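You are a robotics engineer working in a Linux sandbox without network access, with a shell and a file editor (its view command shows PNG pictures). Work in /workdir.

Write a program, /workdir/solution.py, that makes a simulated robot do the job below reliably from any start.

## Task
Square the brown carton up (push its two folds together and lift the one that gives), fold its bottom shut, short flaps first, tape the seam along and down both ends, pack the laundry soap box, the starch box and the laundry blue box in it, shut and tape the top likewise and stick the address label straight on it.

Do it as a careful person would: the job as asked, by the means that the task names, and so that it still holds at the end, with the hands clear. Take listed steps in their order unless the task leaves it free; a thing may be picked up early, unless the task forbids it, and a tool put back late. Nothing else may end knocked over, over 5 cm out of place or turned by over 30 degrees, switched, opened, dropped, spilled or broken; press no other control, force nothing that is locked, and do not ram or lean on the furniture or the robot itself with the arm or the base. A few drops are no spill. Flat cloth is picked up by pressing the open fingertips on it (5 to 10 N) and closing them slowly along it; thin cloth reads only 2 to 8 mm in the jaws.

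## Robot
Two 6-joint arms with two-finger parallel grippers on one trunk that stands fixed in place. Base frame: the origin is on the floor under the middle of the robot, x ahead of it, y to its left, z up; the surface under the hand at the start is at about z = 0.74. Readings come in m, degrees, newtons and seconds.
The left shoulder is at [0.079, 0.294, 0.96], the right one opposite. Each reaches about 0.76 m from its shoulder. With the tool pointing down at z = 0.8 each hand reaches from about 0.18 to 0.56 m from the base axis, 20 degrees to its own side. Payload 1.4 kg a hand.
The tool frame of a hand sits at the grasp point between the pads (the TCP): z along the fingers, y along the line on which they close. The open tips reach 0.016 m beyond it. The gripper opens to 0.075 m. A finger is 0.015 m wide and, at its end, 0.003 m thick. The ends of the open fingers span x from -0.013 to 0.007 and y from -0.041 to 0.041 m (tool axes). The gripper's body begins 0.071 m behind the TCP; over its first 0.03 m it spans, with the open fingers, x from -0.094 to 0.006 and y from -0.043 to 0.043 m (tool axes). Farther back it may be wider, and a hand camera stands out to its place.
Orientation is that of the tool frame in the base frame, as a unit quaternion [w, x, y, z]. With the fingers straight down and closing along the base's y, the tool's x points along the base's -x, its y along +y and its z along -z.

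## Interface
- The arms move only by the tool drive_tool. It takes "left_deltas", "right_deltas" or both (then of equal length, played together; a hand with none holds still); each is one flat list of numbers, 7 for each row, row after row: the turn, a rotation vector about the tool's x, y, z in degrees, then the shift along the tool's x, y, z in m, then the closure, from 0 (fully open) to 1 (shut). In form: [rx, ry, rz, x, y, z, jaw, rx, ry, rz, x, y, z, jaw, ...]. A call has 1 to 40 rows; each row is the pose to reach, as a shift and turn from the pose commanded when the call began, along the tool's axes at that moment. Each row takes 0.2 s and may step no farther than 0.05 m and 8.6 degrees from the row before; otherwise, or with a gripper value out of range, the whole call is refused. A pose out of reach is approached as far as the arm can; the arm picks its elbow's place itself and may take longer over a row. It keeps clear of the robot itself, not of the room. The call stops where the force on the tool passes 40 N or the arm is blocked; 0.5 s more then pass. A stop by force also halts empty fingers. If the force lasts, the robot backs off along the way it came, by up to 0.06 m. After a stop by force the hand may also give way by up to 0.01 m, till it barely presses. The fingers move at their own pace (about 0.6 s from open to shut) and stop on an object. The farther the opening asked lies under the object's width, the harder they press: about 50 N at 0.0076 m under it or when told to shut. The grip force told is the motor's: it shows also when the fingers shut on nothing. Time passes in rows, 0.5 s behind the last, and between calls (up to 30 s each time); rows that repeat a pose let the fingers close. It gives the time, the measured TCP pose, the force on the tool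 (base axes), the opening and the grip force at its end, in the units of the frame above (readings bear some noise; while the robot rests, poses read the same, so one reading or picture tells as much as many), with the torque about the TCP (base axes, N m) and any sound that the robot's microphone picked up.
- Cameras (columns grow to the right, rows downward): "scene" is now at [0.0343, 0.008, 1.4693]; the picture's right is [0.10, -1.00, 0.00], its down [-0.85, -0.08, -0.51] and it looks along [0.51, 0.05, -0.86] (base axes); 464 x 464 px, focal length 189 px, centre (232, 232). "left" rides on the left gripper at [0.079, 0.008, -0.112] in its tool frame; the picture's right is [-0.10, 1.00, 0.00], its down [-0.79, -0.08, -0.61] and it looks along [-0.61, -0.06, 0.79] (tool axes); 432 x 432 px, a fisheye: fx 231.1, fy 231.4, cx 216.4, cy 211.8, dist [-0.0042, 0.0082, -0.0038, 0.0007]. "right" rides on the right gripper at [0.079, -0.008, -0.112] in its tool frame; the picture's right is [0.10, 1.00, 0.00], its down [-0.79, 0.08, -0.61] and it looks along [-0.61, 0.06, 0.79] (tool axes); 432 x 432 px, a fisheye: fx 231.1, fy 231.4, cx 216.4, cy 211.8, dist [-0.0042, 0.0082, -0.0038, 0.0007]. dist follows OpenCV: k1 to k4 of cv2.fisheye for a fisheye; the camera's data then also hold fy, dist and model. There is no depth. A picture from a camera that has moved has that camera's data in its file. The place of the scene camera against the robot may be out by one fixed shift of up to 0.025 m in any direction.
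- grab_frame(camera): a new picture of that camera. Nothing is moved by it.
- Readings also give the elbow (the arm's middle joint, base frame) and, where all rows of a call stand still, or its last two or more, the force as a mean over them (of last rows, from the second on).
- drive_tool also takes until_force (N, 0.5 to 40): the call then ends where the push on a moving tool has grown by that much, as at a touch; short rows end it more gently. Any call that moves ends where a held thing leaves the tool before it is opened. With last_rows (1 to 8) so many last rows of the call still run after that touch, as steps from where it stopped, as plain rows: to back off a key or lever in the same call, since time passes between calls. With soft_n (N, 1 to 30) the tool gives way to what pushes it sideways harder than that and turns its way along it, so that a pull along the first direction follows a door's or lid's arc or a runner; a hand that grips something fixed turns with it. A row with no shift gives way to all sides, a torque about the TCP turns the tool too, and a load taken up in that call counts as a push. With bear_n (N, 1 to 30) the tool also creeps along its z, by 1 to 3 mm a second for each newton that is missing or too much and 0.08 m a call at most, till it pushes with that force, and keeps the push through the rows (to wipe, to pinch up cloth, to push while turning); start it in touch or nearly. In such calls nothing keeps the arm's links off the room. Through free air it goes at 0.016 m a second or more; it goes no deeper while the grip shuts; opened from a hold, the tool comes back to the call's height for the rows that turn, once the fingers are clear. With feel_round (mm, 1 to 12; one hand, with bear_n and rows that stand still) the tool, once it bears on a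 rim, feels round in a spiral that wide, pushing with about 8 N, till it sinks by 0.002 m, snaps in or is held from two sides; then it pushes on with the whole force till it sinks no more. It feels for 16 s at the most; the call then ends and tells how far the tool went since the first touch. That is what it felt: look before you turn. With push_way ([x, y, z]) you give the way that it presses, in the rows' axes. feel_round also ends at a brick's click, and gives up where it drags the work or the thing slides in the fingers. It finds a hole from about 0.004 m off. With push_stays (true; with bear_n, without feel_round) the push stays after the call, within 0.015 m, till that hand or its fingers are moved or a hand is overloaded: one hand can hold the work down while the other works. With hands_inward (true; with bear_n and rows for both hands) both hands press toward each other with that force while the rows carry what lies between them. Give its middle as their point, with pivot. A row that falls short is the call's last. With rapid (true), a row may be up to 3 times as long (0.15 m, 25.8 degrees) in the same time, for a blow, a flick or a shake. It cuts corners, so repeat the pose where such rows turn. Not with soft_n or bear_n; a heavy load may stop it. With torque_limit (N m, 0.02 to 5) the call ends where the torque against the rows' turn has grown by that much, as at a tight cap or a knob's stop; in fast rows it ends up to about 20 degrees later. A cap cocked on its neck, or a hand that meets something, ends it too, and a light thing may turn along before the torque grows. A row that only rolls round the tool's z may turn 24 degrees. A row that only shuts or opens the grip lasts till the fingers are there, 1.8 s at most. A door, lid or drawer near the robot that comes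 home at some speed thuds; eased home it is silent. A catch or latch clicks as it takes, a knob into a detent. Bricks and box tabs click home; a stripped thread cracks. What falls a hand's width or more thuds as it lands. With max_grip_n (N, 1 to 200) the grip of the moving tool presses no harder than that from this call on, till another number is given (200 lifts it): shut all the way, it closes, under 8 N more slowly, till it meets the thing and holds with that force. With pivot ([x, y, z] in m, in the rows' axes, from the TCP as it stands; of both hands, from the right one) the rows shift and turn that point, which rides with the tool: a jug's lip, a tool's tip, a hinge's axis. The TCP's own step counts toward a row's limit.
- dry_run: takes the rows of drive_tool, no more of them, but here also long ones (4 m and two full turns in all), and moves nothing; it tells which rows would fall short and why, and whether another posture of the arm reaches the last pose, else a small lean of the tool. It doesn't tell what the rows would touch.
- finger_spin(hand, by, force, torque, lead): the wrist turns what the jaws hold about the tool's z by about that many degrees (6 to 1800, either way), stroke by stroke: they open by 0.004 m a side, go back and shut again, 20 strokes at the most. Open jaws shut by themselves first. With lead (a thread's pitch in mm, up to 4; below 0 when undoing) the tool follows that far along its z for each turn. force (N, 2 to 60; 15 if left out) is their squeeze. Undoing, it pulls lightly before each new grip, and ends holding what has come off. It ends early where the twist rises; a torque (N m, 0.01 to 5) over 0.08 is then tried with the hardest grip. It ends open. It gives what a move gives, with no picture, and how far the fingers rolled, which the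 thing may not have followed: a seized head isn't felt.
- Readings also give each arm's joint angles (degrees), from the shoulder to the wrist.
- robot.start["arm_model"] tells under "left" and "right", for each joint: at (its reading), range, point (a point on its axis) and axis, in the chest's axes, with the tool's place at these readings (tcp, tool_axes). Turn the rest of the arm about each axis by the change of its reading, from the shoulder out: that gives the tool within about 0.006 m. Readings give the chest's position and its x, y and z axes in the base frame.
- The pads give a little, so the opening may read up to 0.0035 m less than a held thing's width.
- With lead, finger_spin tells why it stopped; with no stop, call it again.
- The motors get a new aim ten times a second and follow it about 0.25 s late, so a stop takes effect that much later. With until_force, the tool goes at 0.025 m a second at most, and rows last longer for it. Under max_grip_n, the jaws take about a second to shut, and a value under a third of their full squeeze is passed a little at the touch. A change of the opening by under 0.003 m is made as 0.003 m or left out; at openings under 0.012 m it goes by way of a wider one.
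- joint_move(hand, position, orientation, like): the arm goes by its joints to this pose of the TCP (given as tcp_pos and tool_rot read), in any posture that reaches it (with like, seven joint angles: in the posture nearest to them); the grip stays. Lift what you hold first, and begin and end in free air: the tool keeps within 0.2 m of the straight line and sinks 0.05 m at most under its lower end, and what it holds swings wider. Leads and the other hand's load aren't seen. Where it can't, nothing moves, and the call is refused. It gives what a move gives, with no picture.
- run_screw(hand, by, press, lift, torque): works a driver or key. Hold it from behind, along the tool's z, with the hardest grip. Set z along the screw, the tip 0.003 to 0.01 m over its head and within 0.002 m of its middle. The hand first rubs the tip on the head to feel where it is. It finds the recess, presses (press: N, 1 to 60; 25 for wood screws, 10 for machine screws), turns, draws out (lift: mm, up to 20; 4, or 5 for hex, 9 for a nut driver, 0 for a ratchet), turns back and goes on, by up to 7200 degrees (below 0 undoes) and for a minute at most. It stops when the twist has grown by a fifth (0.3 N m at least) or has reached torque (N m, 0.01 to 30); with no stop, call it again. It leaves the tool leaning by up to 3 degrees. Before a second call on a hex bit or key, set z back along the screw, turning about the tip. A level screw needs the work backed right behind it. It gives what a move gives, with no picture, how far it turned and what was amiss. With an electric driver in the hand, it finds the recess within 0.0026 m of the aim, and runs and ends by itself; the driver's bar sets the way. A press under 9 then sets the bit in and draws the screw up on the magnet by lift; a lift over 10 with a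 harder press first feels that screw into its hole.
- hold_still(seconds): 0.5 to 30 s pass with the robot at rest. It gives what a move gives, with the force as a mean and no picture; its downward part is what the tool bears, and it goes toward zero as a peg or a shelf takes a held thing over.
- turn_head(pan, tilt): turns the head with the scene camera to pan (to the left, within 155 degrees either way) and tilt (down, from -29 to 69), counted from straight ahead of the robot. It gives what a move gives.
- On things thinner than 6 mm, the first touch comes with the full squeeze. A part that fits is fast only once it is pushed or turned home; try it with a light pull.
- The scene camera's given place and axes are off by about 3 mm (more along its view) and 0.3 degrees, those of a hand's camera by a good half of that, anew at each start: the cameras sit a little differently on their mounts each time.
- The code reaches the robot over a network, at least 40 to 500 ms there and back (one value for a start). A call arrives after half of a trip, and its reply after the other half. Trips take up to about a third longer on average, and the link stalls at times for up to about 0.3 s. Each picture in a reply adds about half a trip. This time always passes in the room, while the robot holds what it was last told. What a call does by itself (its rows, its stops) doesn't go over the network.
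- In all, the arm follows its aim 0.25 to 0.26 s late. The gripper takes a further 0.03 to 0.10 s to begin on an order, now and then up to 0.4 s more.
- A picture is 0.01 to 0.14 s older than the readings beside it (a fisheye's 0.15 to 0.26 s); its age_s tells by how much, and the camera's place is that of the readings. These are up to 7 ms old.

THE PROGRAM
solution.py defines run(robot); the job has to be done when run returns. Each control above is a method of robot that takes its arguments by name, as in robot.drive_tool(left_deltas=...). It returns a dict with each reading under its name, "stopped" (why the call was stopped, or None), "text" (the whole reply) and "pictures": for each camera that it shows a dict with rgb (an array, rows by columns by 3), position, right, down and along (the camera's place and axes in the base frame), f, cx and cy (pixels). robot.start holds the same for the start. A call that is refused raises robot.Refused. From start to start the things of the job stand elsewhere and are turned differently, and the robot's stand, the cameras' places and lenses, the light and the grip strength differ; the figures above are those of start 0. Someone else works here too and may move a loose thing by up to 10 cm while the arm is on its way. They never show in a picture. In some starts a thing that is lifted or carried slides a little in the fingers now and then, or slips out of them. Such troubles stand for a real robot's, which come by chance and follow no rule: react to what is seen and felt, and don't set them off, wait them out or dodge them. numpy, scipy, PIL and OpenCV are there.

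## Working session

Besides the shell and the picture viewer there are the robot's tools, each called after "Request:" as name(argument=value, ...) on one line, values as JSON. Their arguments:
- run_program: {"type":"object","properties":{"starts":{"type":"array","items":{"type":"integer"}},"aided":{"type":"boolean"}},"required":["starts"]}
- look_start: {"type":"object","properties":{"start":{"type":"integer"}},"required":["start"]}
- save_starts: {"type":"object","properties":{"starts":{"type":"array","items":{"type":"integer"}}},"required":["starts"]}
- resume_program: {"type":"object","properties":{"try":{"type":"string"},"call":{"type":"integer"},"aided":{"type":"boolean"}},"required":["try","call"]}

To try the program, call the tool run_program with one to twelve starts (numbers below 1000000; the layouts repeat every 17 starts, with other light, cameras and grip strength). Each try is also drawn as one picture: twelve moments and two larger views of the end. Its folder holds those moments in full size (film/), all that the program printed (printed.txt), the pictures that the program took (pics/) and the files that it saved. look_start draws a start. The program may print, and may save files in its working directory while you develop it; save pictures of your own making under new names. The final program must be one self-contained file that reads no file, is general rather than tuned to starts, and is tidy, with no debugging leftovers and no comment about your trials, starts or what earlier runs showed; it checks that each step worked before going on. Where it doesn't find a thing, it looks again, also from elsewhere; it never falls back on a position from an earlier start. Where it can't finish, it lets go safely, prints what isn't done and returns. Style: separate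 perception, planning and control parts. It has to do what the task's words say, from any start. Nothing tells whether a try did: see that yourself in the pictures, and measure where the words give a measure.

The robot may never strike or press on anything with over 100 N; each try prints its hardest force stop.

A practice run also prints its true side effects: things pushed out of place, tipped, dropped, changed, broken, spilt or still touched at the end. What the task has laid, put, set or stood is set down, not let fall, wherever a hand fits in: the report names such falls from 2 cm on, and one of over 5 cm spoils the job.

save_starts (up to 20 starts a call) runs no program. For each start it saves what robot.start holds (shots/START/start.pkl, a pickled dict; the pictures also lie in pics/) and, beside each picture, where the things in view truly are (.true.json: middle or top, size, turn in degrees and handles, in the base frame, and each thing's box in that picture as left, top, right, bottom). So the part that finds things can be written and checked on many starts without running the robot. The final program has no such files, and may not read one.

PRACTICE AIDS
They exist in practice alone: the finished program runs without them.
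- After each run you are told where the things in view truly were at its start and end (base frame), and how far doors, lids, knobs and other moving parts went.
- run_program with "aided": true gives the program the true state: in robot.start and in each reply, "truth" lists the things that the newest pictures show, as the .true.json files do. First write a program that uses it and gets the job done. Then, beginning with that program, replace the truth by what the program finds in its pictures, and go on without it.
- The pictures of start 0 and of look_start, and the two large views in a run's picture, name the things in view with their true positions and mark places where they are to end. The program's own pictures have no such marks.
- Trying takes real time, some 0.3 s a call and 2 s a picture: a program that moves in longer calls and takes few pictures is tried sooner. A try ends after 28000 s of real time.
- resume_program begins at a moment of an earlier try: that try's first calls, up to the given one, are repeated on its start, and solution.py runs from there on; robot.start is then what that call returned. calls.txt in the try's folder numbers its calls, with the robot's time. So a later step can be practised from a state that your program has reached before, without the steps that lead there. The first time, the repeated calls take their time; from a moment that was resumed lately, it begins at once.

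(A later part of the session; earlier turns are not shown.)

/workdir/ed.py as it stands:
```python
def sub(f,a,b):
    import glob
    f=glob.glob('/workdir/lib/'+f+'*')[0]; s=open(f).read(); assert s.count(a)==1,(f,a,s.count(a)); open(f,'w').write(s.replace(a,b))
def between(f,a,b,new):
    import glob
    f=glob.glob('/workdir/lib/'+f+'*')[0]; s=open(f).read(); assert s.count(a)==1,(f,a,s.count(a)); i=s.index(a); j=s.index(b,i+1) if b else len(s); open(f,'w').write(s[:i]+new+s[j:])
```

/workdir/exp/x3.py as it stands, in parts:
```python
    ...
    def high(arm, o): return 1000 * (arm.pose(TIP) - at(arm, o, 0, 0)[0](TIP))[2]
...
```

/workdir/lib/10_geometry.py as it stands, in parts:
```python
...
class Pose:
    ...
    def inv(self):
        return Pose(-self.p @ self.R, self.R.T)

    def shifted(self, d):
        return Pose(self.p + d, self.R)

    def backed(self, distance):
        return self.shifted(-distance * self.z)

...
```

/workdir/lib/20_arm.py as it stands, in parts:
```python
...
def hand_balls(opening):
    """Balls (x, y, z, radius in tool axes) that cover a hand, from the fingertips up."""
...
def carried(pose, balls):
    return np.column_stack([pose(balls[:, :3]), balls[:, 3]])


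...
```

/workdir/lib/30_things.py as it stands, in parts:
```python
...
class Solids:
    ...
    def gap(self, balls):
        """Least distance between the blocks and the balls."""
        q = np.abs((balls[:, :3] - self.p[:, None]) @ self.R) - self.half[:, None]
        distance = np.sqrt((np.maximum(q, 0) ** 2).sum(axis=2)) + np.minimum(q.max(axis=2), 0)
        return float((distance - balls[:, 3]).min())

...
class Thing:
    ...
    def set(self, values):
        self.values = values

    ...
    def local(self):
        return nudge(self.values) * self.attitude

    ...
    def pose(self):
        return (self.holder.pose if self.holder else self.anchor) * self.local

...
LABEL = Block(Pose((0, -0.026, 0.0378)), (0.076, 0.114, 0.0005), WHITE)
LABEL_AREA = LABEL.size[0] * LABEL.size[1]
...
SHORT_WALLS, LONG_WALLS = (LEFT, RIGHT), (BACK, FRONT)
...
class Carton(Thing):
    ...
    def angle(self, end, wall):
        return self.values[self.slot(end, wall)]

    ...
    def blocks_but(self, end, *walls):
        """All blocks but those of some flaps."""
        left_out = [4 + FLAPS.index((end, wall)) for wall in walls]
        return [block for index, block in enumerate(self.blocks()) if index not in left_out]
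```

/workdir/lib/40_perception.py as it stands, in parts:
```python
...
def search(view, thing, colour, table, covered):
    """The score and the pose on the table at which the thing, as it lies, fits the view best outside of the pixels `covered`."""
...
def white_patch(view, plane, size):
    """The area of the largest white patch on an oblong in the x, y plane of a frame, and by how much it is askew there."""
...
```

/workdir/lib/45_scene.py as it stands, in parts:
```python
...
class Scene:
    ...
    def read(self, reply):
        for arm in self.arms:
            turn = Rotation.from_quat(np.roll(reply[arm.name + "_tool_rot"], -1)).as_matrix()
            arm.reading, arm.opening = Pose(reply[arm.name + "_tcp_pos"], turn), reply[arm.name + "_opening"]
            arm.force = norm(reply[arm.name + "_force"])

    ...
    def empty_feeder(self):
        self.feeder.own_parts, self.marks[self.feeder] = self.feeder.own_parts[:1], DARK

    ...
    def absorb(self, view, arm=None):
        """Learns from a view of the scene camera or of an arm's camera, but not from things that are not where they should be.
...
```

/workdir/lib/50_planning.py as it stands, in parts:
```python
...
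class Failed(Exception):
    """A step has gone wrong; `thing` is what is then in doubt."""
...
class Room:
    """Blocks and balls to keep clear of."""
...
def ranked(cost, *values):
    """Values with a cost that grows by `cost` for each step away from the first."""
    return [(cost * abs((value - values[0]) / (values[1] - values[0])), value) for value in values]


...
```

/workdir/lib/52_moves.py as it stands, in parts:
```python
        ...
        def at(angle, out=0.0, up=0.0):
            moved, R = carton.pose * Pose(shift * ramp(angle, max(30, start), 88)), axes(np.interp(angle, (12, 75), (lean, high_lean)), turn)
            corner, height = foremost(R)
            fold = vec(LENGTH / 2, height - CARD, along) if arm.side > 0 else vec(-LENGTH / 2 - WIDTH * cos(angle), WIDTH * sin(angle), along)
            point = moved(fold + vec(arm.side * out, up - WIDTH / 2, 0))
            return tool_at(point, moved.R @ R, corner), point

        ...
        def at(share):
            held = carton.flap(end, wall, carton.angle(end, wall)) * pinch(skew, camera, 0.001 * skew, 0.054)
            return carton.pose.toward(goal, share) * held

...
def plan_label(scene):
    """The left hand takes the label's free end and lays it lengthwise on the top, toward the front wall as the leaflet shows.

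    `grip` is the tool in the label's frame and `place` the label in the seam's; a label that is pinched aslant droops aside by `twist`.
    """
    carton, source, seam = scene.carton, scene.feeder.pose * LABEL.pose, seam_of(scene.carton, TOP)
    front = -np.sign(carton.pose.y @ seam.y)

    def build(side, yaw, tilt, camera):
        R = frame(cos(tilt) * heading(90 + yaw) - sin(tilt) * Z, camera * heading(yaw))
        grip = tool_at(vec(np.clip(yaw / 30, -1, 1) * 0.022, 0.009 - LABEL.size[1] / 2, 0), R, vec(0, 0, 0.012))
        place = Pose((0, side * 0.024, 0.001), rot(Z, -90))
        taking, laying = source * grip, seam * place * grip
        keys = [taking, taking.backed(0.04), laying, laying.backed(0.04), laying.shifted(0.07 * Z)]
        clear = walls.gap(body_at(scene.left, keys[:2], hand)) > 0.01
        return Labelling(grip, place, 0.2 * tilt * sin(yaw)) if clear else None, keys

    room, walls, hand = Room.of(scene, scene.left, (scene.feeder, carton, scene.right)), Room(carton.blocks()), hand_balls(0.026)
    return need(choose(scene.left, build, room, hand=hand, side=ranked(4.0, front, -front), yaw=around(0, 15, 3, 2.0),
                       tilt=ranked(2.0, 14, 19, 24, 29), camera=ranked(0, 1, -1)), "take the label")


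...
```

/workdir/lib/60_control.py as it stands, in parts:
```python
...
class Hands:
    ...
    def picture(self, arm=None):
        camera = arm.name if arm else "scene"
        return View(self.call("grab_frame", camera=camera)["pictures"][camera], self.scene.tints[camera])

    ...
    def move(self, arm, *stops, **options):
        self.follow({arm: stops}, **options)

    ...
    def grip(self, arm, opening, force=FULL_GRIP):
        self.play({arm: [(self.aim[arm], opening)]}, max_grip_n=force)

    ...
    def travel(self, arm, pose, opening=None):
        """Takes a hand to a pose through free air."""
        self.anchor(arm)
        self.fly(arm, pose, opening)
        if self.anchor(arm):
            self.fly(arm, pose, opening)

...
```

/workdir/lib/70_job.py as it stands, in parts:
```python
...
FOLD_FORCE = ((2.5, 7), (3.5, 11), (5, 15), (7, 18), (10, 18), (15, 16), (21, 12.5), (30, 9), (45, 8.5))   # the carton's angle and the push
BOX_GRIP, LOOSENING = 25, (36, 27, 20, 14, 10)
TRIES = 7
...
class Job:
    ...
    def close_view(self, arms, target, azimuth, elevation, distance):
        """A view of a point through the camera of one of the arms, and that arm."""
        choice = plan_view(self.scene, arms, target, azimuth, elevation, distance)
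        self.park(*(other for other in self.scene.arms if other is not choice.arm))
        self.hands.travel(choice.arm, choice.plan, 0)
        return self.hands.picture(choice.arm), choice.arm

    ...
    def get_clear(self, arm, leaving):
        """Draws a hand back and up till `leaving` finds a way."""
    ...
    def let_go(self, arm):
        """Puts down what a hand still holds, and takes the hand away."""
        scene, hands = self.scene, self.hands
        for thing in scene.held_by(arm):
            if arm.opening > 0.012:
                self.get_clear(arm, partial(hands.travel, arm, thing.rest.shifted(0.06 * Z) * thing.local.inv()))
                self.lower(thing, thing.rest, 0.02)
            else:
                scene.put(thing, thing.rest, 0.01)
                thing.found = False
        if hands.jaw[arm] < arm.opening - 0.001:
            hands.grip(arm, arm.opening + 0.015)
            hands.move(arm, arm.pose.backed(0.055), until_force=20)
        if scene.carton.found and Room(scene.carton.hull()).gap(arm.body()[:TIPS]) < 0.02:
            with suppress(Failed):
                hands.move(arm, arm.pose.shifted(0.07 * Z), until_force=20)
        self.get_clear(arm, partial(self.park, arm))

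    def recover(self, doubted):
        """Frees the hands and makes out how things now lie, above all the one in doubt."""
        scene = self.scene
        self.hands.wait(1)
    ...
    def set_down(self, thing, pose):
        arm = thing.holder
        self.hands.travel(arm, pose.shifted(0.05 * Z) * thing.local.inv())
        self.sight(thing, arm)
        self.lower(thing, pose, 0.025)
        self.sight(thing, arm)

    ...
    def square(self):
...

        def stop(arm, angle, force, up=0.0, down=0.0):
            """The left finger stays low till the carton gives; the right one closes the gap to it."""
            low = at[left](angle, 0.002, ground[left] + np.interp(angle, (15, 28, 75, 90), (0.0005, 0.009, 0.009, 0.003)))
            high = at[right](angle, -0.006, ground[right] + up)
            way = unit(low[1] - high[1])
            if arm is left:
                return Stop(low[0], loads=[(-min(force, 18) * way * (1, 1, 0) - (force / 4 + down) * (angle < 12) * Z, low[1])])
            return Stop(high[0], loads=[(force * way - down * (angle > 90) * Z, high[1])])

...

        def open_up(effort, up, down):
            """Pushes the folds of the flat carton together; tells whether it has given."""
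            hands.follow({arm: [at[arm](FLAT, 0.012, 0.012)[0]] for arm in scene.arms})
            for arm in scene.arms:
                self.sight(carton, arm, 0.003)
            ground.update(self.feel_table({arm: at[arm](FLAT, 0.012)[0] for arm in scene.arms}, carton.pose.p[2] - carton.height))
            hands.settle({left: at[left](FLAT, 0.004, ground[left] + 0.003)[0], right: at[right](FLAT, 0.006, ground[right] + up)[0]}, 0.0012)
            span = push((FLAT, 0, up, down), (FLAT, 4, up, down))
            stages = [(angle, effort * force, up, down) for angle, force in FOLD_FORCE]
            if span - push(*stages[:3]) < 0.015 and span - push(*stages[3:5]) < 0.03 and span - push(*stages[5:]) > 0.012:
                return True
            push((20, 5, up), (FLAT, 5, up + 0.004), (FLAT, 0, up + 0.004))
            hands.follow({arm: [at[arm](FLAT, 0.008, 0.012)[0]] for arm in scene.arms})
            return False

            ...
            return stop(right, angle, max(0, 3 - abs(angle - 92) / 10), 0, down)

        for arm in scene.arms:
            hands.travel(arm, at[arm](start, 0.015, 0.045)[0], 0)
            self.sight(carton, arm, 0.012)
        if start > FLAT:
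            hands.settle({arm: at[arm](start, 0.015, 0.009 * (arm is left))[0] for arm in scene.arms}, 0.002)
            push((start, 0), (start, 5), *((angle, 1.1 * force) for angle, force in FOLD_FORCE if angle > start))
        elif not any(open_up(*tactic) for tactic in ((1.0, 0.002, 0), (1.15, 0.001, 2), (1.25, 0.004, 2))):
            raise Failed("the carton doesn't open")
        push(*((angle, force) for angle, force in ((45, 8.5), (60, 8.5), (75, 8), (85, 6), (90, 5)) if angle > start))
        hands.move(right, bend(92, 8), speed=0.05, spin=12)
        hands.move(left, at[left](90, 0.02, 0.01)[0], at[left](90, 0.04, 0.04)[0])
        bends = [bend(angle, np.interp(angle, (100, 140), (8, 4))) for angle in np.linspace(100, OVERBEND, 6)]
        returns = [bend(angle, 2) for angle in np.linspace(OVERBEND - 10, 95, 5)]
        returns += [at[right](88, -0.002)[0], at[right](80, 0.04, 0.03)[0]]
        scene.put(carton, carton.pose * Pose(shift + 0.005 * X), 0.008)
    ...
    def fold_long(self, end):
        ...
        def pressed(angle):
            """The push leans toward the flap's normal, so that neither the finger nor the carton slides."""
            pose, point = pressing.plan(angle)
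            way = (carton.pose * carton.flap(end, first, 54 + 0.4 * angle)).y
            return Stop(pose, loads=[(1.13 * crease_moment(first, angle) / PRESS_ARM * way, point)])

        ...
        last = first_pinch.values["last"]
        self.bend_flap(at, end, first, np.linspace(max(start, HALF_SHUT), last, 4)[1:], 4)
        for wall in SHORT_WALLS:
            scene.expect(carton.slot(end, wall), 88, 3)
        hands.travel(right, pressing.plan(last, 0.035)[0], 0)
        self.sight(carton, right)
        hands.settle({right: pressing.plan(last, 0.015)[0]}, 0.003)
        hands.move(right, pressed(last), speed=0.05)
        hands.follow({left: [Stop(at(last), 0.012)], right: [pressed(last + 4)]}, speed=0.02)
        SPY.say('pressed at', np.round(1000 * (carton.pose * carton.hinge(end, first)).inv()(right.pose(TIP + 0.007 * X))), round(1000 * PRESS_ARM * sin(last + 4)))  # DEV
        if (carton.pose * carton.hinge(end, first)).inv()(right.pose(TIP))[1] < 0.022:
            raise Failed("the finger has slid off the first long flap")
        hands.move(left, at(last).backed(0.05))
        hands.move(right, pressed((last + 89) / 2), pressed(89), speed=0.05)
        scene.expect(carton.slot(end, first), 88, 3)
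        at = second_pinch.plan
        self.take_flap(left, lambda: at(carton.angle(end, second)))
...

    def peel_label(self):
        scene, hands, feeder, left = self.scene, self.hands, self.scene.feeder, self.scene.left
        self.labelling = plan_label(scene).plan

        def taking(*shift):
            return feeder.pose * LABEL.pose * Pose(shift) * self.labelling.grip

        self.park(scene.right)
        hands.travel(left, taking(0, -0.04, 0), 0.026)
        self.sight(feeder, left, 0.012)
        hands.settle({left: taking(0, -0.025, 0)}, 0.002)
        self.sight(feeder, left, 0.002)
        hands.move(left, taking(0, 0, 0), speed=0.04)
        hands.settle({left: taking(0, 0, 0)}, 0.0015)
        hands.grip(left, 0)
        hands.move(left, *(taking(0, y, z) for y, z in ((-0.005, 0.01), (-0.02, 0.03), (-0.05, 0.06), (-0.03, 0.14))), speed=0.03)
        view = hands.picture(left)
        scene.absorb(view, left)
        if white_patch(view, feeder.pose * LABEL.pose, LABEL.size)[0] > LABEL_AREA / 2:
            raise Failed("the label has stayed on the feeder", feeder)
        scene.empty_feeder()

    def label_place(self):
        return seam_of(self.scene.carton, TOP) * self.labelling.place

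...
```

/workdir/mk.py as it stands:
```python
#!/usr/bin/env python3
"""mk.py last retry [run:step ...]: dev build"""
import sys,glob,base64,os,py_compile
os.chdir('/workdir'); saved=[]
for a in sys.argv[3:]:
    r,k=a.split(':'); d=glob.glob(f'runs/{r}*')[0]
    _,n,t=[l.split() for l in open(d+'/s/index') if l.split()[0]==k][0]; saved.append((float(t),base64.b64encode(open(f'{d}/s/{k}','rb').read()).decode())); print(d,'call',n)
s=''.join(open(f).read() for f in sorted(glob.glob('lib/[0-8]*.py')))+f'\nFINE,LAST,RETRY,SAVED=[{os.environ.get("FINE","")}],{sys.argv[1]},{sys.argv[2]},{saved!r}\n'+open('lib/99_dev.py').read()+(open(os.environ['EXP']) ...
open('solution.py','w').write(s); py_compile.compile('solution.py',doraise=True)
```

```bash
cd /workdir; sed -n 16,75p lib/52_moves.py; grep -n "push\|MISHAP\|plan_squar\|plan_flat" runs/100_start32/log.txt | cut -c1-150 | head -30
```

```text
OVERBEND = 137   # the carton is pushed so far past square that it springs back to square


def plan_squaring(scene):
    """A corner of a fingertip on each fold of the flat carton; as it opens, the carton is moved to where there is room.

    Returns each hand's choice, whose plan gives the pose and the fold's place for an angle, and the carton's shift.
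    """
    carton, start = scene.carton, max(scene.carton.square, FLAT)

    def finger(arm, along, shift, fore, lean, turn, high_lean):
        def axes(outward, turn):
            return rot(Y, turn) @ rot(Z, -arm.side * outward) @ rot(X, -fore) @ frame(-Y, -Z)

        def foremost(R):
            corners = TIP_CORNERS @ R.T
            index = np.argmin(arm.side * corners[:, 0])
            return TIP_CORNERS[index], corners[index, 1] - corners[:, 1].min()

        def at(angle, out=0.0, up=0.0):
            moved, R = carton.pose * Pose(shift * ramp(angle, max(30, start), 88)), axes(np.interp(angle, (12, 75), (lean, high_lean)), turn)
            corner, height = foremost(R)
            fold = vec(LENGTH / 2, height - CARD, along) if arm.side > 0 else vec(-LENGTH / 2 - WIDTH * cos(angle), WIDTH * sin(angle), along)
            point = moved(fold + vec(arm.side * out, up - WIDTH / 2, 0))
            return tool_at(point, moved.R @ R, corner), point

        if max(foremost(axes(lean, turn + error))[1] for error in (-7, 7)) > 0.0055:
            return None, ()
        hand = carried((carton.pose * Pose(shift)).inv() * at(90)[0], SHUT_HAND)
        if opened.gap(hand[-CAMERA:]) < 0.01 or (arm.side > 0 and opened.gap(hand[TIPS:]) < -0.003):
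            return None, ()
        keys = ((start, 0.012), (start, 0.012, 0.04), (max(start, 45),), (90,), (90, 0.03, 0.03) if arm.side > 0 else (OVERBEND,))
        return at, (at(*key)[0] for key in keys)

    def place_cost(shift):
        shape, pose = Carton(), carton.pose * Pose(shift)
        shape.values[SQUARE] = OVERBEND
        crowded = lack(others.gap(cover(shape.blocks(pose))), 0.025)
        remote = lack(pose(-0.12 * Z)[0] - 0.22, 0.1) + lack(pose.p[1] + 0.38, 0.14)
        return 25 * crowded + 15 * norm(shift) + 12 * remote + 25 * (table_margin(scene, pose.p[None]) < 0.04)

    others, table = Room.of(scene, None, (carton, scene.table)), Room([scene.table])
    opened = Room(scene.imagine(Pose(), {}).carton.blocks())
    shifts = [vec(-slide, 0, ahead) for slide in np.arange(0, 0.14, 0.03) for ahead in np.arange(-0.03, 0.13, 0.03)]
    shifts = sorted(((place_cost(shift), shift) for shift in shifts), key=lambda item: item[0])
    best = (2 * NO_CHOICE.cost, NO_CHOICE, NO_CHOICE)
    for (cost_a, shift), (cost_b, along) in product(shifts[:10], around(0, 0.03, 1, 1.5)):
        cost, choices = cost_a + cost_b, []
        for arm in scene.arms:
            if cost < best[0]:
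                choices.append(choose(arm, partial(finger, arm, along, shift), others, table, best=NO_CHOICE._replace(cost=best[0] - cost),
                                      fore=ranked(0.7, 15, 0, 30, 45) + [(2, -15)], turn=ranked(0.0, 0, 15, -15) + [(1.5, 30), (1.5, -30)],
                                      lean=ranked(1.0, 38, 30, 46) + [(5.0, 22)],
                                      high_lean=ranked(1.0, 35, 45, 55, 65) if arm.side > 0 else ranked(1.0, 35, 25, 45)))
                cost += choices[-1].cost
        if cost < best[0] and all(choice.plan for choice in choices):
            best = (cost, *choices, shift)
    return need(best[1], "reach the left fold"), need(best[2], "reach the right fold"), best[3]


20:15 # MISHAP a move was stopped in row 17 (left hand): the held thing left the tool; the commanded pose is now the measured one
53:43 # plan_squaring left c4.4 fore=30 turn=30 lean=46 high_lean=45 right c0.0 fore=15 turn=0 lean=38 high_lean=35 (1s)
54:43 # plan_squaring left c4.4 fore=30 turn=30 lean=46 high_lean=45 right c0.0 fore=15 turn=0 lean=38 high_lean=35 (1s)
70:58 # push (2, 4, 0.002, 0) [-2.  3.  1.] [ 8.  0. -2.]
72:59 # push (5, 15.0, 0.002, 0) [-47.   4. -19.] [ 34.  17. -11.]
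74:60 # push (2, 0, 0.006) [2. 1. 0.] [ 6.  5. -2.]
88:73 # push (2, 4, 0.001, 2) [-0. -4. -3.] [ 9.  0. -1.]
90:74 # push (5, 17.25, 0.001, 2) [-53.  -4. -28.] [ 40.  19. -13.]
92:75 # push (2, 0, 0.005) [ 2. -0.  1.] [6. 4. 2.]
108:90 # push (2, 4, 0.004, 2) [-2. -4. -4.] [15.  7. -3.]
110:91 # push (5, 18.75, 0.004, 2) [-50.  -3. -33.] [ 51.  28. -18.]
112:92 # push (2, 0, 0.008) [-6. -2. -4.] [ 7. 10.  1.]
114:93 # MISHAP the carton doesn't open
128:105 # plan_squaring left c0.7 fore=30 turn=0 lean=38 high_lean=35 right c4.2 fore=45 turn=-30 lean=38 high_lean=35 (2s)
129:105 # plan_squaring left c0.7 fore=30 turn=0 lean=38 high_lean=35 right c4.2 fore=45 turn=-30 lean=38 high_lean=35 (2s)
144:119 # push (2, 4, 0.002, 0) [-0. -1. -1.] [ 8. -3. -2.]
146:120 # push (5, 15.0, 0.002, 0) [-6. -0. -4.] [14. -6. -4.]
148:121 # push (10, 18.0, 0.002, 0) [-7.  0. -4.] [15. -6. -4.]
150:122 # push (45, 8.5, 0.002, 0) [ 0.  1. -4.] [14. -1.  0.]
152:123 # push (90, 5) [-2. -1. -4.] [15. -2. -0.]
```

```bash
cd /workdir; awk '$1>=52 && $1<=62' runs/100_start32/log.txt | sed 's/ drive / /; s/!!.*//' | cut -c1-170; for r in runs/09[45]* runs/100*; do echo -n "$(basename $r) "; grep -h 'plan_squaring\|push (5,' $r/log.txt | uniq | sed 's/.*plan_squaring//; s/.*push (5, [0-9.]*, [0-9.]*, [0-9])/P/; s/high_lean=[0-9]*//g; s/fore=/f/g; s/turn=/t/g; s/lean=/l/g; s/(.s)//; s/left c/L/; s/right c/R/' | tr -s ' ' | tr '\n' ' ' | cut -c1-260; echo; done
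```

```text
52 t108 L16 until_force=8 L[0.568 -0.123 0.749 F 2 -1 0 o0.0]  
53 t112 R12 until_force=8 R[0.353 -0.450 0.752 F 0 -2 0 o0.0]  
54 t113 L2 R2 L[0.570 -0.122 0.754 F 7 -5 -3 o0.0] R[0.353 -0.451 0.756 F 0 -2 -1 o0.0] 
55 t114 L2 R2 L[0.565 -0.129 0.751 F 0 0 -0 o0.0] R[0.356 -0.446 0.761 F 1 -2 -2 o0.0] 
56 t116 L2 L[0.566 -0.130 0.754 F 2 -0 -1 o0.0] 
57 t117 L2 L[0.567 -0.129 0.753 F -4 3 1 o0.0] 
58 t119 L5 R5 L[0.563 -0.135 0.753 F 6 0 -0 o0.0] R[0.362 -0.433 0.761 F -0 -4 -2 o0.0] @0.529 -0.244 0.742 y-126 t0
58 # push (2, 4, 0.002, 0) [-2.  3.  1.] [ 8.  0. -2.]
59 t121 L6 R6 L[0.524 -0.159 0.755 F -4 3 3 o0.0] R[0.369 -0.408 0.783 F 0 -1 -1 o0.0] @0.505 -0.262 0.742 y-120 t0
59 # push (5, 15.0, 0.002, 0) [-47.   4. -19.] [ 34.  17. -11.]
60 t124 L11 R11 L[0.565 -0.131 0.752 F -3 1 -0 o0.0] R[0.361 -0.435 0.765 F 1 0 1 o0.0] @0.514 -0.255 0.742 y-122 t0
60 # push (2, 0, 0.006) [2. 1. 0.] [ 6.  5. -2.]
61 t126 L3 R3 L[0.569 -0.126 0.763 F 3 -2 -1 o0.0] R[0.354 -0.447 0.772 F 0 1 -0 o0.0] 
62 t127 L2 R2 L[0.572 -0.123 0.762 F 0 0 -0 o0.0] R[0.351 -0.450 0.772 F 0 0 -1 o0.0] 
094_start16  L0.8 f30 t0 l38 R3.1 f15 t-30 l30  38 # push (5, 15.0, 0.002, 0.7) [-2. 1. -4.] [13. 2. -1.] 

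094_start18  L19.7 f30 t30 l22 R0.0 f15 t0 l38 (12s)  L2.5 f45 t15 l30 R0.0 f15 t-15 l38  71 # push (5, 15.0, 0.002, 0.7) [-9. -0. -2.] [10. 4. 0.] 

094_start19  L0.7 f30 t15 l38 R2.4 f30 t-15 l30   L0.7 f30 t15 l38 R2.4 f30 t-15 l30  58 # push (5, 15.0, 0.002, 0.7) [-3. 2. -3.] [13. -5. -0.] 

094_start23  L22.1 f45 t30 l22 R0.0 f15 t-15 l38   L2.8 f30 t15 l30 R1.2 f15 t-15 l30  65 # push (5, 15.0, 0.002, 0.7) [-10. -2. -3.] [10. -0. -7.] 

094_start25  L0.0 f15 t0 l38 R0.7 f30 t0 l38  95 # push (5, 15.0, 0.002, 0.7) [-0. 1. -2.] [11. -3. -0.] P [-0. 0. -2.] [13. -0. -1.] 

094_start26  L2.8 f30 t15 l30 R2.0 f-15 t0 l38  36 # push (5, 15.0, 0.002, 0.7) [-1. 0. -2.] [6. 4. 0.] 

094_start27  L5.7 f-15 t-30 l30 R0.0 f15 t0 l38  37 # push (5, 15.0, 0.002, 0.7) [ 3. 1. -1.] [6. 1. 4.]  L0.0 f15 t0 l38 R0.0 f15 t0 l38   L12.1 f45 t30 l22 R0.0 f15 t0 l38 (11s)  L25.5 f45 t30 l22 R0.0 f15 t0 l38   L1.9 f0 t-15 l30 R0.0 f15 t0 l38  124 # push (5, 15.0, 

094_start30  L1.2 f15 t0 l30 R0.7 f30 t0 l38   L1.2 f15 t0 l30 R0.7 f30 t0 l38  42 # push (5, 15.0, 0.002, 0.7) [-0. 1. -3.] [12. 3. 3.] 

095_start16  L0.8 f30 t0 l38 R3.2 f15 t-30 l30  P [-2. 1. -4.] [13. -1. -1.] P [-3. -1. -4.] [15. -2. -2.] 

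095_start18  L17.8 f30 t30 l22 R0.0 f15 t0 l38   L3.3 f45 t0 l30 R0.0 f15 t0 l38  P [-9. 2. -0.] [9. 3. 1.] 

095_start21  L0.7 f30 t0 l38 R1.0 f15 t0 l30  P [-2. 3. -5.] [ 9. -2. 4.] 

095_start22  L1.0 f15 t0 l30 R0.7 f30 t-15 l38  P [-2. 5. 2.] [12. -3. 0.] P [ 1. 1. -0.] [18. -7. -3.] P [-2. 2. 2.] [17. -4. -2.] 

095_start26  L2.9 f30 t15 l30 R2.0 f-15 t15 l38   L2.9 f30 t15 l30 R2.0 f-15 t15 l38  P [-2. 1. -1.] [6. 4. 1.] 

095_start27  L18.5 f0 t15 l22 R0.0 f15 t0 l38   L2.3 f-15 t0 l38 R0.0 f15 t0 l38  P [0. 3. 0.] [ 5. -2. 3.] 

095_start29  L1.9 f30 t15 l38 R0.0 f15 t0 l38   L1.9 f30 t15 l38 R0.0 f15 t0 l38  P [-3. -1. -1.] [11. -0. 1.] 

095_start31  L4.4 f0 t-15 l30 R1.0 f15 t0 l30 (11s)  L4.4 f0 t-15 l30 R1.0 f15 t0 l30  P [1. 3. 0.] [10. -2. 1.] 

100_start200  L1.6 f15 t0 l30 R0.7 f30 t0 l38  P [-3. 1. -1.] [11. -1. -1.] P [-1. -0. -3.] [14. 2. -2.] 

100_start201  L5.9 f0 t0 l22 R0.2 f15 t-15 l38  P [-0. -0. 0.] [ 9. -3. 0.] 

100_start202  L4.5 f30 t30 l46 R0.0 f15 t0 l38  P [-8. -1. -1.] [ 8. 2. -1.] 

100_start203  L0.8 f30 t0 l38 R1.7 f30 t0 l30  P [-2. 2. -4.] [12. -1. 0.] 

100_start32  L4.4 f30 t30 l46 R0.0 f15 t0 l38  P [-47. 4. -19.] [ 34. 17. -11.] P [-53. -4. -28.] [ 40. 19. -13.] P [-50. -3. -33.] [ 51. 28. -18.]  L0.7 f30 t0 l38 R4.2 f45 t-30 l38  P [-6. -0. -4.] [14. -6. -4.] 

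100_start33  L0.0 f15 t15 l38 R4.3 f45 t-30 l30  P [-4. 5. -1.] [16. -1. -3.] 

100_start35  L18.8 f30 t30 l22 R0.0 f15 t0 l38   L3.7 f30 t15 l30 R0.0 f15 t0 l38  P [-46. -0. -21.] [29. 19. -6.] P [-8. -1. -4.] [12. 3. -1.] 

100_start36  L0.7 f30 t15 l38 R2.4 f45 t-15 l30  P [-4. 3. -2.] [14. -3. -2.] 

100_start37  L0.7 f0 t0 l38 R0.7 f30 t-15 l38  P [-2. 6. 1.] [12. -1. -0.] 

100_start39  L1.0 f15 t0 l30 R0.7 f30 t-15 l38  P [-1. 5. 2.] [11. 1. 0.] 

100_start40  L27.0 f30 t30 l22 R0.7 f30 t0 l38   L12.5 f45 t15 l22 R0.7 f30 t-15 l38  P [-8. -0. -2.] [11. -1. -3.] 

100_start43  L2.1 f30 t15 l30 R2.0 f-15 t15 l38  P [-3. 3. -1.] [7. 5. 1.] 
```

```bash
cd /workdir; sed -n 161,232p lib/52_moves.py; grep -h "plan_stroke" runs/100_start33/log.txt | head -3; grep -h "plan_stroke" runs/095*/log.txt runs/100*/log.txt | sed 's/.*plan_stroke //; s/ c[0-9.]*//; s/ (.*//' | sort | uniq -c | sort -rn | head -20
```

```text
            for arm in scene.arms:
                best = choose(arm, build, Room.of(scene, arm, (carton, *scene.arms)), best=best, way=[(cost, way)], camera=ranked(0, 1, -1),
                              skew=around(0, 12, 6, 0.8), bend=ranked(1.0, -25, -35, -15, -45, -5), ease=ranked(0.2, 0.5, 0.9))
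    return need(best, "stand the carton up")


def plan_sliding(scene, end, goal):
    """One hand pinches an open flap of the standing carton and slides it to `goal`. The plan gives the pose for a share of the way."""
    carton, best = scene.carton, NO_CHOICE

    def build(wall, skew, camera):
        def at(share):
            held = carton.flap(end, wall, carton.angle(end, wall)) * pinch(skew, camera, 0.001 * skew, 0.054)
            return carton.pose.toward(goal, share) * held

        clear = Room(carton.blocks_but(end, wall)).gap(carried(at(0), hand_balls(0.04))) > 0.004
        return at if clear else None, (pose for share in (0, 1) for pose in (at(share), at(share).backed(0.05)))

    walls = [(3 * (wall in SHORT_WALLS), wall) for wall in range(4) if carton.angle(end, wall) < 55]
    for arm in scene.arms:
        best = choose(arm, build, Room.of(scene, arm, (carton, *scene.arms)), best=best, wall=walls, skew=around(0, 15, 4, 0.3), camera=ranked(0, 1, -1))
    return need(best, "slide the carton back to the place of work")


def crease_moment(wall, angle):
    return (0.55 if wall in SHORT_WALLS else 0.8) * math.radians(0.384 * angle + 4.7)


FINGER_BACK = unit((-0.045, 0, -0.05))
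STROKE = (0, 10, 20, 30, 41, 52, 62, 72, 80, 90, 100, 110, 118, 126, 134)   # far past shut, since the crease springs back
SPRING = 0.0105   # N m for each degree by which a folded long flap is pushed on
HALF_SHUT = 44   # a long flap at this angle keeps the short ones down


def plan_stroke(scene, end, wall):
    """The sloping back of the shut fingers rides a short flap down. The plan gives the pose and the load for an angle."""
    carton = scene.carton

    def build(side, along, roll):
        def at(angle):
            hinge, flap = carton.pose * carton.hinge(end, wall), carton.pose * carton.flap(end, wall, angle)
            tilt = np.interp(angle, (0, 50, 70, 80, 100, 122), (27, 37, 40, 38, 28, 20))
            lap = 0.024 * (angle <= 42 + tilt)
            point = flap(vec(along, -CARD / 2, FLAP - 0.024 + lap))
            force = 1.0 + crease_moment(wall, max(angle, 12)) / max(hinge.inv()(point)[1], 0.017)
            R = rot(hinge.y, side) @ pointing(yaw_of(hinge.y), -tilt, roll)
            return tool_at(point, R, TIP - 0.008 * X + lap * FINGER_BACK), (-force * Z, point)

        return at, (at(angle)[0] for angle in (70, 0, 50, STROKE[-1]))

    best = NO_CHOICE
    for arm in scene.arms[::-1]:
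        best = choose(arm, build, Room.of(scene, arm, (carton, *scene.arms)), Room(carton.blocks_but(end, *SHORT_WALLS)), best=best,
                      side=around(0, 8, 3, 0.7), along=around(0, 0.01, 2, 0.8), roll=around(0, 15, 2, 0.7))
    return need(best, "fold a short flap")


def plan_flap_pinch(scene, end, wall, blocks, lasts):
    """The left hand pinches a long flap at its near end, to fold it nearly shut. The plan gives the pose for an angle."""
    carton = scene.carton
    near = -np.sign((carton.pose * carton.hinge(end, wall)).x @ seam_of(carton, end).x)

    def build(skew, last):
        def at(angle):
            return carton.pose * carton.flap(end, wall, angle) * pinch(near * skew, near, near * 0.074, 0.056)

        start = at(carton.angle(end, wall))
        return at, (at(last), at(HALF_SHUT), start, start.backed(0.05))

    room = Room.of(scene, scene.left, (carton, scene.right))
    return need(choose(scene.left, build, room, Room(blocks), hand_balls(CARD), skew=around(60, 6, 3, 0.4), last=lasts), "pinch a long flap")

63 # plan_stroke right c8.5 side=8 along=-0.02 roll=15 (0s)
75 # plan_stroke right c2.2 side=8 along=-0.01 roll=0 (0s)
91 # plan_stroke right c1.4 side=-8 along=0 roll=-15 (0s)
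     17 right side=8 along=0 roll=0
     17 right side=0 along=0 roll=-15
     16 right side=0 along=0 roll=0
      7 right side=0 along=-0.02 roll=15
      5 right side=-8 along=-0.02 roll=15
      4 right side=8 along=-0.02 roll=15
      3 right side=16 along=-0.01 roll=0
      3 right side=-8 along=0 roll=-15
      2 right side=24 along=-0.02 roll=0
      2 right side=0 along=-0.01 roll=15
      1 right side=8 along=-0.01 roll=0
      1 right side=0 along=-0.02 roll=30
      1 right side=-8 along=-0.02 roll=0
```

```bash
cd /workdir; cat > t9.py <<'EOF'
import glob,re,math
# carton drag when the left hand leaves the first long flap; stroke results
for f in sorted(glob.glob('runs/09[45]*/log.txt')+glob.glob('runs/100*/log.txt')):
    L=open(f).read().split('\n'); pos=None; out=[]; watch=0
    for l in L:
        m=re.search(r'@(\S+) (\S+) (\S+) y(\S+)',l)
        if 'pressed at' in l: p0=pos; watch=2; pr=re.search(r'\[(.*)\]',l).group(1).split(); F=last; continue
        if m: pos=tuple(map(float,m.groups()))
        if ' drive ' in l:
            last=re.search(r'R\[.*? F (\S+) (\S+) (\S+)',l)
            if watch:
                watch-=1
                if not watch and p0: out.append(f"{math.hypot(pos[0]-p0[0],pos[1]-p0[1])*1000:.0f}mm F{F.group(3) if F else ''}>{last.group(3) if last else ''} z{pr[2]}")
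    print(f.split('/')[1],' | '.join(out))
EOF
python3 t9.py
```

```text
094_start16 13mm F14>17 z13.
094_start18 13mm F14>19 z11. | 3mm F8>15 z21.
094_start19 2mm F13>19 z11. | 1mm F12>19 z12.
094_start23 4mm F6>12 z15. | 4mm F8>12 z22.
094_start25 14mm F14>22 z13. | 4mm F11>22 z20.
094_start26 
094_start27 
094_start30 12mm F13>19 z13. | 1mm F7>17 z16.
095_start16 2mm F9>17 z13. | 3mm F8>19 z17.
095_start18 22mm F16>25 z11. | 4mm F8>16 z22.
095_start21 2mm F9>12 z12. | 3mm F9>16 z20.
095_start22 2mm F12>16 z11. | 1mm F9>13 z20.
095_start26 6mm F9>17 z15. | 1mm F9>18 z22.
095_start27 1mm F13>19 z13. | 1mm F8>19 z23.
095_start29 
095_start31 2mm F10>13 z13. | 1mm F8>18 z21.
100_start200 12mm F14>22 z13. | 2mm F7>20 z24.
100_start201 2mm F10>14 z12. | 1mm F6>18 z20.
100_start202 28mm F14>26 z10. | 0mm F6>16 z11.
100_start203 30mm F15>26 z12. | 23mm F14>25 z12. | 17mm F12>22 z11.
100_start32 2mm F6>14 z9. | 1mm F6>14 z15.
100_start33 21mm F14>20 z10. | 2mm F13>20 z11.
100_start35 3mm F9>17 z10. | 0mm F7>12 z24.
100_start36 0mm F5>14 z16. | 0mm F5>11 z16.
100_start37 7mm F12>17 z12. | 2mm F8>14 z18.
100_start39 1mm F13>17 z14. | 1mm F7>16 z19.
100_start40 7mm F9>17 z14. | 0mm F7>15 z23.
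100_start43 6mm F9>17 z16. | 1mm F6>15 z25.
```

```bash
cd /workdir; sed -n 251,285p lib/52_moves.py; for r in 202 37 36; do n=$(grep 'pressed at' runs/100_start$r/log.txt | cut -d' ' -f1); for k in $n; do awk -v n=$k '$1>=n-1 && $1<=n+2' runs/100_start$r/log.txt | sed 's/ drive / /; s/!!.*//; s/[LR]\[0[^F]*F/F/g; s/ t90//; s/sq[0-9]* //' | cut -c1-130; done; grep -h plan_long runs/100_start$r/log.txt | sed 's/right.*//'; done
```

```text
def plan_press(scene, end, wall, balls):
    """The right hand's shut fingertips press a half shut long flap down. The plan gives pose and point for an angle."""
    carton = scene.carton

    def build(along, turn, lean):
        def at(angle, up=0.0):
            point = (carton.pose * carton.flap(end, wall, angle))(vec(0, -CARD / 2, PRESS_ARM)) + along * seam_of(carton, end).x + up * Z
            R = pointing(yaw_of(-(carton.pose * carton.hinge(end, wall)).y) + turn, lean)
            return tool_at(point, R, TIP + 0.007 * X), point

        return at, (at(90)[0], at(HALF_SHUT, 0.03)[0])

    room = Room.of(scene, scene.right, (carton, scene.left), balls)
    return need(choose(scene.right, build, room, Room(carton.blocks_but(end, wall, *SHORT_WALLS)), along=around(0.025, 0.015, 1, 0.5),
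                       turn=around(0, 12, 2, 0.5), lean=around(10, 6, 2, 0.5)), "press a long flap down")


def long_walls(carton):
    """The long wall on the left arm's side, then the other."""
    return sorted(LONG_WALLS, key=lambda wall: -(carton.pose * carton.wall(wall)[0]).p @ seam_of(carton, TOP).y)


def plan_long_flaps(scene, end):
    """The left hand's pinch on each long flap, the right hand's hold on the short flaps and its press on the first long one."""
    carton, (first, second) = scene.carton, long_walls(scene.carton)
    pinches = (plan_flap_pinch(scene, end, first, carton.blocks_but(end, first, *SHORT_WALLS), ranked(1.0, 76, 70, 64, 58)),
               plan_flap_pinch(scene, end, second, carton.blocks()[:4], ranked(1.5, 78, 74, 70)))
    early = body_at(scene.left, [pinches[0].plan(0), pinches[0].plan(HALF_SHUT + 10)])
    late = body_at(scene.left, [pinches[1].plan(0), *(choice.plan(choice.values["last"]) for choice in pinches)])
    return *pinches, plan_holding(scene, end, second, early), plan_press(scene, end, first, late)


def seam_of(carton, end):
111 t216 R5 F -3 -1 15 o0.0] B89,-6,88,75
112 t218 L8 R8 F -2 3 -0 o11.8] F 1 -0 14 o0.0] B89,-6,88,80 T0,0,0,2 @0.526 -0.127 0.859 y121
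112 # pressed at [-23.  58.  10.] 50
113 t220 L5 F 3 -4 -3 o12.1] B90,-6,89,83 T0,0,0,0 @0.507 -0.106 0.859 y123
114 t221 R3 F -5 3 26 o0.0] T0,0,0,1
405 t740 R4 F 2 1 12 o0.0] T88,73,89,0
406 t742 L7 R7 F 0 -1 -1 o12.1] F -2 -0 6 o0.0] T88,80,89,0
406 # pressed at [-24.  56.  11.] 50
407 t744 L5 F 1 -1 -3 o12.1] 
408 t745 R3 F 2 1 16 o0.0] T90,90,90,0
92 # plan_long_flaps left c2.6 skew=78 last=70 left c2.3 skew=60 last=74 
385 # plan_long_flaps left c2.4 skew=72 last=70 left c2.9 skew=60 last=74 
92 t195 R4 F -0 -0 14 o0.0] B88,73,89,-2
93 t198 L7 R7 F 2 -1 1 o12.5] F 2 0 12 o0.0] B88,80,89,-2 @0.350 -0.191 0.859 y-62
93 # pressed at [-23.  59.  12.] 50
94 t199 L5 F 2 -1 -1 o12.5] B89,82,90,-2 @0.346 -0.185 0.859 y-62
95 t201 R3 F -1 2 17 o0.0] B90,90,90,-2 T1,2,0,0 @0.347 -0.185 0.859 y-62
438 t841 R4 F -1 0 11 o0.0] T89,0,87,66
439 t844 L6 R6 F 1 -1 -2 o13.1] F -0 -1 8 o0.0] T89,0,88,74
439 # pressed at [-23.  56.  18.] 48
440 t845 L5 F 1 -1 -2 o12.8] @0.500 -0.087 0.790 y-52
441 t847 R4 F 1 1 14 o0.0] T90,0,90,90
73 # plan_long_flaps left c2.7 skew=78 last=70 left c2.4 skew=60 last=74 
418 # plan_long_flaps left c3.4 skew=72 last=64 left c2.9 skew=60 last=74 
109 t293 R4 F 2 -1 12 o0.0] B87,67,89,-1 @0.364 -0.269 0.859 y-58
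110 t295 L7 R7 F -0 0 -2 o11.9] F -1 2 5 o0.0] B88,74,89,-1
110 # pressed at [-22.  58.  16.] 48
111 t297 L5 F 2 -2 -2 o11.9] 
112 t299 R4 F 1 0 14 o0.0] B90,90,90,-1
393 t950 R4 F -3 -0 9 o0.0] T89,0,87,66
394 t952 L6 R6 F 1 -2 -1 o12.2] F 0 1 5 o0.0] T89,0,88,72
394 # pressed at [-20.  58.  16.] 48
395 t954 L5 F 3 -2 -1 o12.2] 
396 t956 R4 F 1 1 11 o0.0] T90,0,90,90
89 # plan_long_flaps left c3.3 skew=78 last=64 left c2.2 skew=60 last=74 
374 # plan_long_flaps left c2.8 skew=72 last=64 left c2.9 skew=60 last=74 
```

```bash
cd /workdir; cat > e_.py <<'EOF'
from ed import *
sub('70','right: [pressed(last + 4)]}','right: [pressed((last + 68) / 2)]}')
sub('52','''        clear = Room(carton.blocks_but(end, wall)).gap(carried(at(0), hand_balls(0.04))) > 0.004
''','''        clear = min(Room(carton.blocks_but(end, wall)).gap(carried(at(0).backed(back), hand_balls(0.04))) for back in (0, 0.025, 0.05)) > 0.004
''')
sub('52','walls = [(3 * (wall in SHORT_WALLS), wall) for','walls = [(3 * (wall in SHORT_WALLS) + abs(carton.angle(end, wall)) / 15, wall) for')
sub('70','''        self.hands.travel(arm, pose.shifted(0.05 * Z) * thing.local.inv())
''','''        self.get_clear(arm, partial(self.hands.travel, arm, pose.shifted(0.05 * Z) * thing.local.inv()))
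''')
# the label
between('70','    def peel_label(self):','        def taking(','''    def label_has_left(self, view, arm):
        scene = self.scene
        scene.absorb(view, arm)
        if white_patch(view, scene.feeder.pose * LABEL.pose, LABEL.size)[0] > LABEL_AREA / 2:
            return False
        scene.empty_feeder()
        return True

    def peel_label(self):
        scene, hands, feeder, left = self.scene, self.hands, self.scene.feeder, self.scene.left
        if self.labelling and hands.jaw[left] == 0 and self.label_has_left(*self.close_view([scene.right], feeder.pose(LABEL.pose.p), 200, 70, 0.3)):
            return
        self.labelling = plan_label(scene).plan

''')
between('70','''        hands.grip(left, 0)
        hands.move(left, *(taking(''','    def label_place','''        with suppress(Failed):
            hands.grip(left, 0)
        hands.move(left, *(taking(0, y, z) for y, z in ((-0.005, 0.01), (-0.02, 0.03), (-0.05, 0.06), (-0.03, 0.14))), speed=0.03)
        if not self.label_has_left(hands.picture(left), left):
            raise Failed("the label has stayed on the feeder", feeder)

''')
sub('52','tilt=ranked(2.0, 14, 19, 24, 29)','tilt=ranked(2.0, 14, 19, 24) + [(9, 29)]')
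# squaring
sub('70','''def stop(arm, angle, force, up=0.0, down=0.0):''','''def stop(arm, angle, force, up=0.0, down=0.0, share=1.0):''')
sub('70','loads=[(force * way - down * (angle > 90) * Z, high[1])])','loads=[(share * force * way - down * (angle > 90) * Z, high[1])])')
sub('70','def open_up(effort, up, down):','def open_up(effort, up, down, share):')
sub('70','stages = [(angle, effort * force, up, down) for','stages = [(angle, effort * force, up, down, share) for')
sub('70','in ((1.0, 0.002, 0), (1.15, 0.001, 2), (1.25, 0.004, 2))):','in TACTICS):')
sub('70','BOX_GRIP, LOOSENING','TACTICS = ((1.0, 0.002, 0, 1), (1.15, 0.001, 2, 1), (1.25, 0.004, 2, 1))\nBOX_GRIP, LOOSENING')
EOF
python3 e_.py
cat > exp/x41.py <<'EOF'

def experiment(job):
    globals()['TACTICS'] = ((1.0, 0.002, 0, 0.75), (1.0, -0.001, 0, 1), (1.1, -0.001, 0, 0.75))
    job.scene.carton.worked = set()
    job.square()
EOF
EXP=exp/x41.py ./mk.py 2 0 100_start32:2 100_start35:2
```

```text
runs/100_start32 call 43
runs/100_start35 call 38
```

Request:
resume_program(try="100_start32", call=43, aided=true)

```text
start 32: the program ran to its end; ended at 150 s after 27 calls; force stops 0; side effects: none; picture: runs/101_start32/film.png
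truly, at the start (base frame, m): laundry soap box middle [0.426, -0.081, 0.755], turned 23.0 degrees; brown carton inside top [0.489, -0.224, 0.813], turned -125.0 degrees; starch box middle [0.534, 0.229, 0.758], turned 71.0 degrees; laundry blue box middle [0.406, 0.125, 0.757], turned -14.0 degrees; address label middle [0.58, 0.085, 0.815], turned -99.0 degrees; brown carton back bottom flap middle [0.375, -0.316, 0.751], turned to 0.0 degrees (shut 90.0, open 0.0); brown carton front bottom flap middle [0.454, -0.201, 0.742], turned to 0.0 degrees (shut 90.0, open 0.0); brown carton left bottom flap middle [0.475, -0.178, 0.748], turned to 0.0 degrees (shut 90.0, open 0.0); brown carton right bottom flap middle [0.361, -0.343, 0.744], turned to -0.0 degrees (shut 90.0, open 0.0); brown carton back wall middle [0.444, -0.363, 0.751], turned to 178.0 degrees (shut 90.0, open 0.0); brown carton left wall middle [0.54, -0.223, 0.748], turned to 2.0 degrees (shut 90.0, open 0.0); brown carton back top flap middle [0.513, -0.411, 0.751], turned to 0.0 degrees (shut 90.0, open 0.0); brown carton left top flap middle [0.606, -0.269, 0.748], turned to 0.0 degrees (shut 90.0, open 0.0); label feeder middle [0.606, 0.081, 0.777], turned -99.0 degrees
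truly, at the end (base frame, m): brown carton middle [0.526, -0.244, 0.742], turned -124.0 degrees; laundry soap box middle [0.41, 0.242, 0.755], turned -19.0 degrees; brown carton inside top [0.491, -0.221, 0.813], turned -124.0 degrees; starch box middle [0.534, 0.229, 0.758], turned 71.0 degrees; laundry blue box middle [0.406, 0.125, 0.757], turned -14.0 degrees; address label middle [0.58, 0.085, 0.815], turned -99.0 degrees; brown carton right wall middle [0.462, -0.338, 0.813], turned to 80.8 degrees (shut 90.0, open 0.0); brown carton right bottom flap middle [0.396, -0.293, 0.812], turned to -0.0 degrees (shut 90.0, open 0.0); brown carton back wall middle [0.513, -0.263, 0.884], turned to 99.2 degrees (shut 90.0, open 0.0); brown carton right top flap middle [0.529, -0.383, 0.812], turned to -0.0 degrees (shut 90.0, open 0.0); brown carton back bottom flap middle [0.444, -0.216, 0.884], turned to 0.0 degrees (shut 90.0, open 0.0); brown carton back top flap middle [0.583, -0.31, 0.884], turned to 0.0 degrees (shut 90.0, open 0.0); brown carton front bottom flap middle [0.456, -0.198, 0.742], turned to 0.1 degrees (shut 90.0, open 0.0); brown carton front top flap middle [0.595, -0.291, 0.742], turned to 0.0 degrees (shut 90.0, open 0.0); brown carton left wall middle [0.576, -0.169, 0.813], turned to 80.8 degrees (shut 90.0, open 0.0); brown carton left bottom flap middle [0.51, -0.125, 0.813], turned to 1.2 degrees (shut 90.0, open 0.0)
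truly, parts that move: brown carton back bottom flap turns from 90 (shut) to 0 (open) degrees: 0 at the start, 0 to 0 on the way, 0 at the end; brown carton front bottom flap turns from 90 (shut) to 0 (open) degrees: 0 at the start, 0 to 0.1 on the way, 0.1 at the end; brown carton left bottom flap turns from 90 (shut) to 0 (open) degrees: 0 at the start, 0 to 7.5 on the way, 1.2 at the end; brown carton right bottom flap turns from 90 (shut) to 0 (open) degrees: -0 at the start, -0 to -0 on the way, -0 at the end; brown carton back wall turns from 90 (shut) to 0 (open) degrees: 178 at the start, 45 to 178 on the way, 99.2 at the end; brown carton left wall turns from 90 (shut) to 0 (open) degrees: 2 at the start, 2 to 135 on the way, 80.8 at the end; brown carton back top flap turns from 90 (shut) to 0 (open) degrees: 0 at the start, 0 to 0 on the way, 0 at the end; brown carton left top flap turns from 90 (shut) to 0 (open) degrees: 0 at the start, 0 to 0 on the way, 0 at the end
```

```bash
cd /workdir; d=$(ls -d runs/*_start32 | tail -1); grep -h "push\|FAILED\|state off" $d/log.txt | cut -c1-150; sed -i 's/((1.0, 0.002, 0, 0.75), (1.0, -0.001, 0, 1), /((1.0, -0.001, 0, 1), (1.0, 0.002, 0, 0.75), /' exp/x41.py; EXP=exp/x41.py ./mk.py 2 0 100_start32:2 100_start35:2
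```

```text
43 # state off 0.001
60 # push (2, 4, 0.002, 0) [-1. -2.  1.] [ 6.  0. -1.]
61 # push (5, 15.0, 0.002, 0, 0.75) [-10.  -3.  -1.] [ 6. -2.  0.]
62 # push (10, 18.0, 0.002, 0, 0.75) [-13.  -3.  -2.] [ 6. -3.  0.]
63 # push (45, 8.5, 0.002, 0, 0.75) [-4. -1. -3.] [7. 0. 3.]
64 # push (90, 5) [-7. -2. -5.] [ 9. -1.  0.]
runs/100_start32 call 43
runs/100_start35 call 38
```

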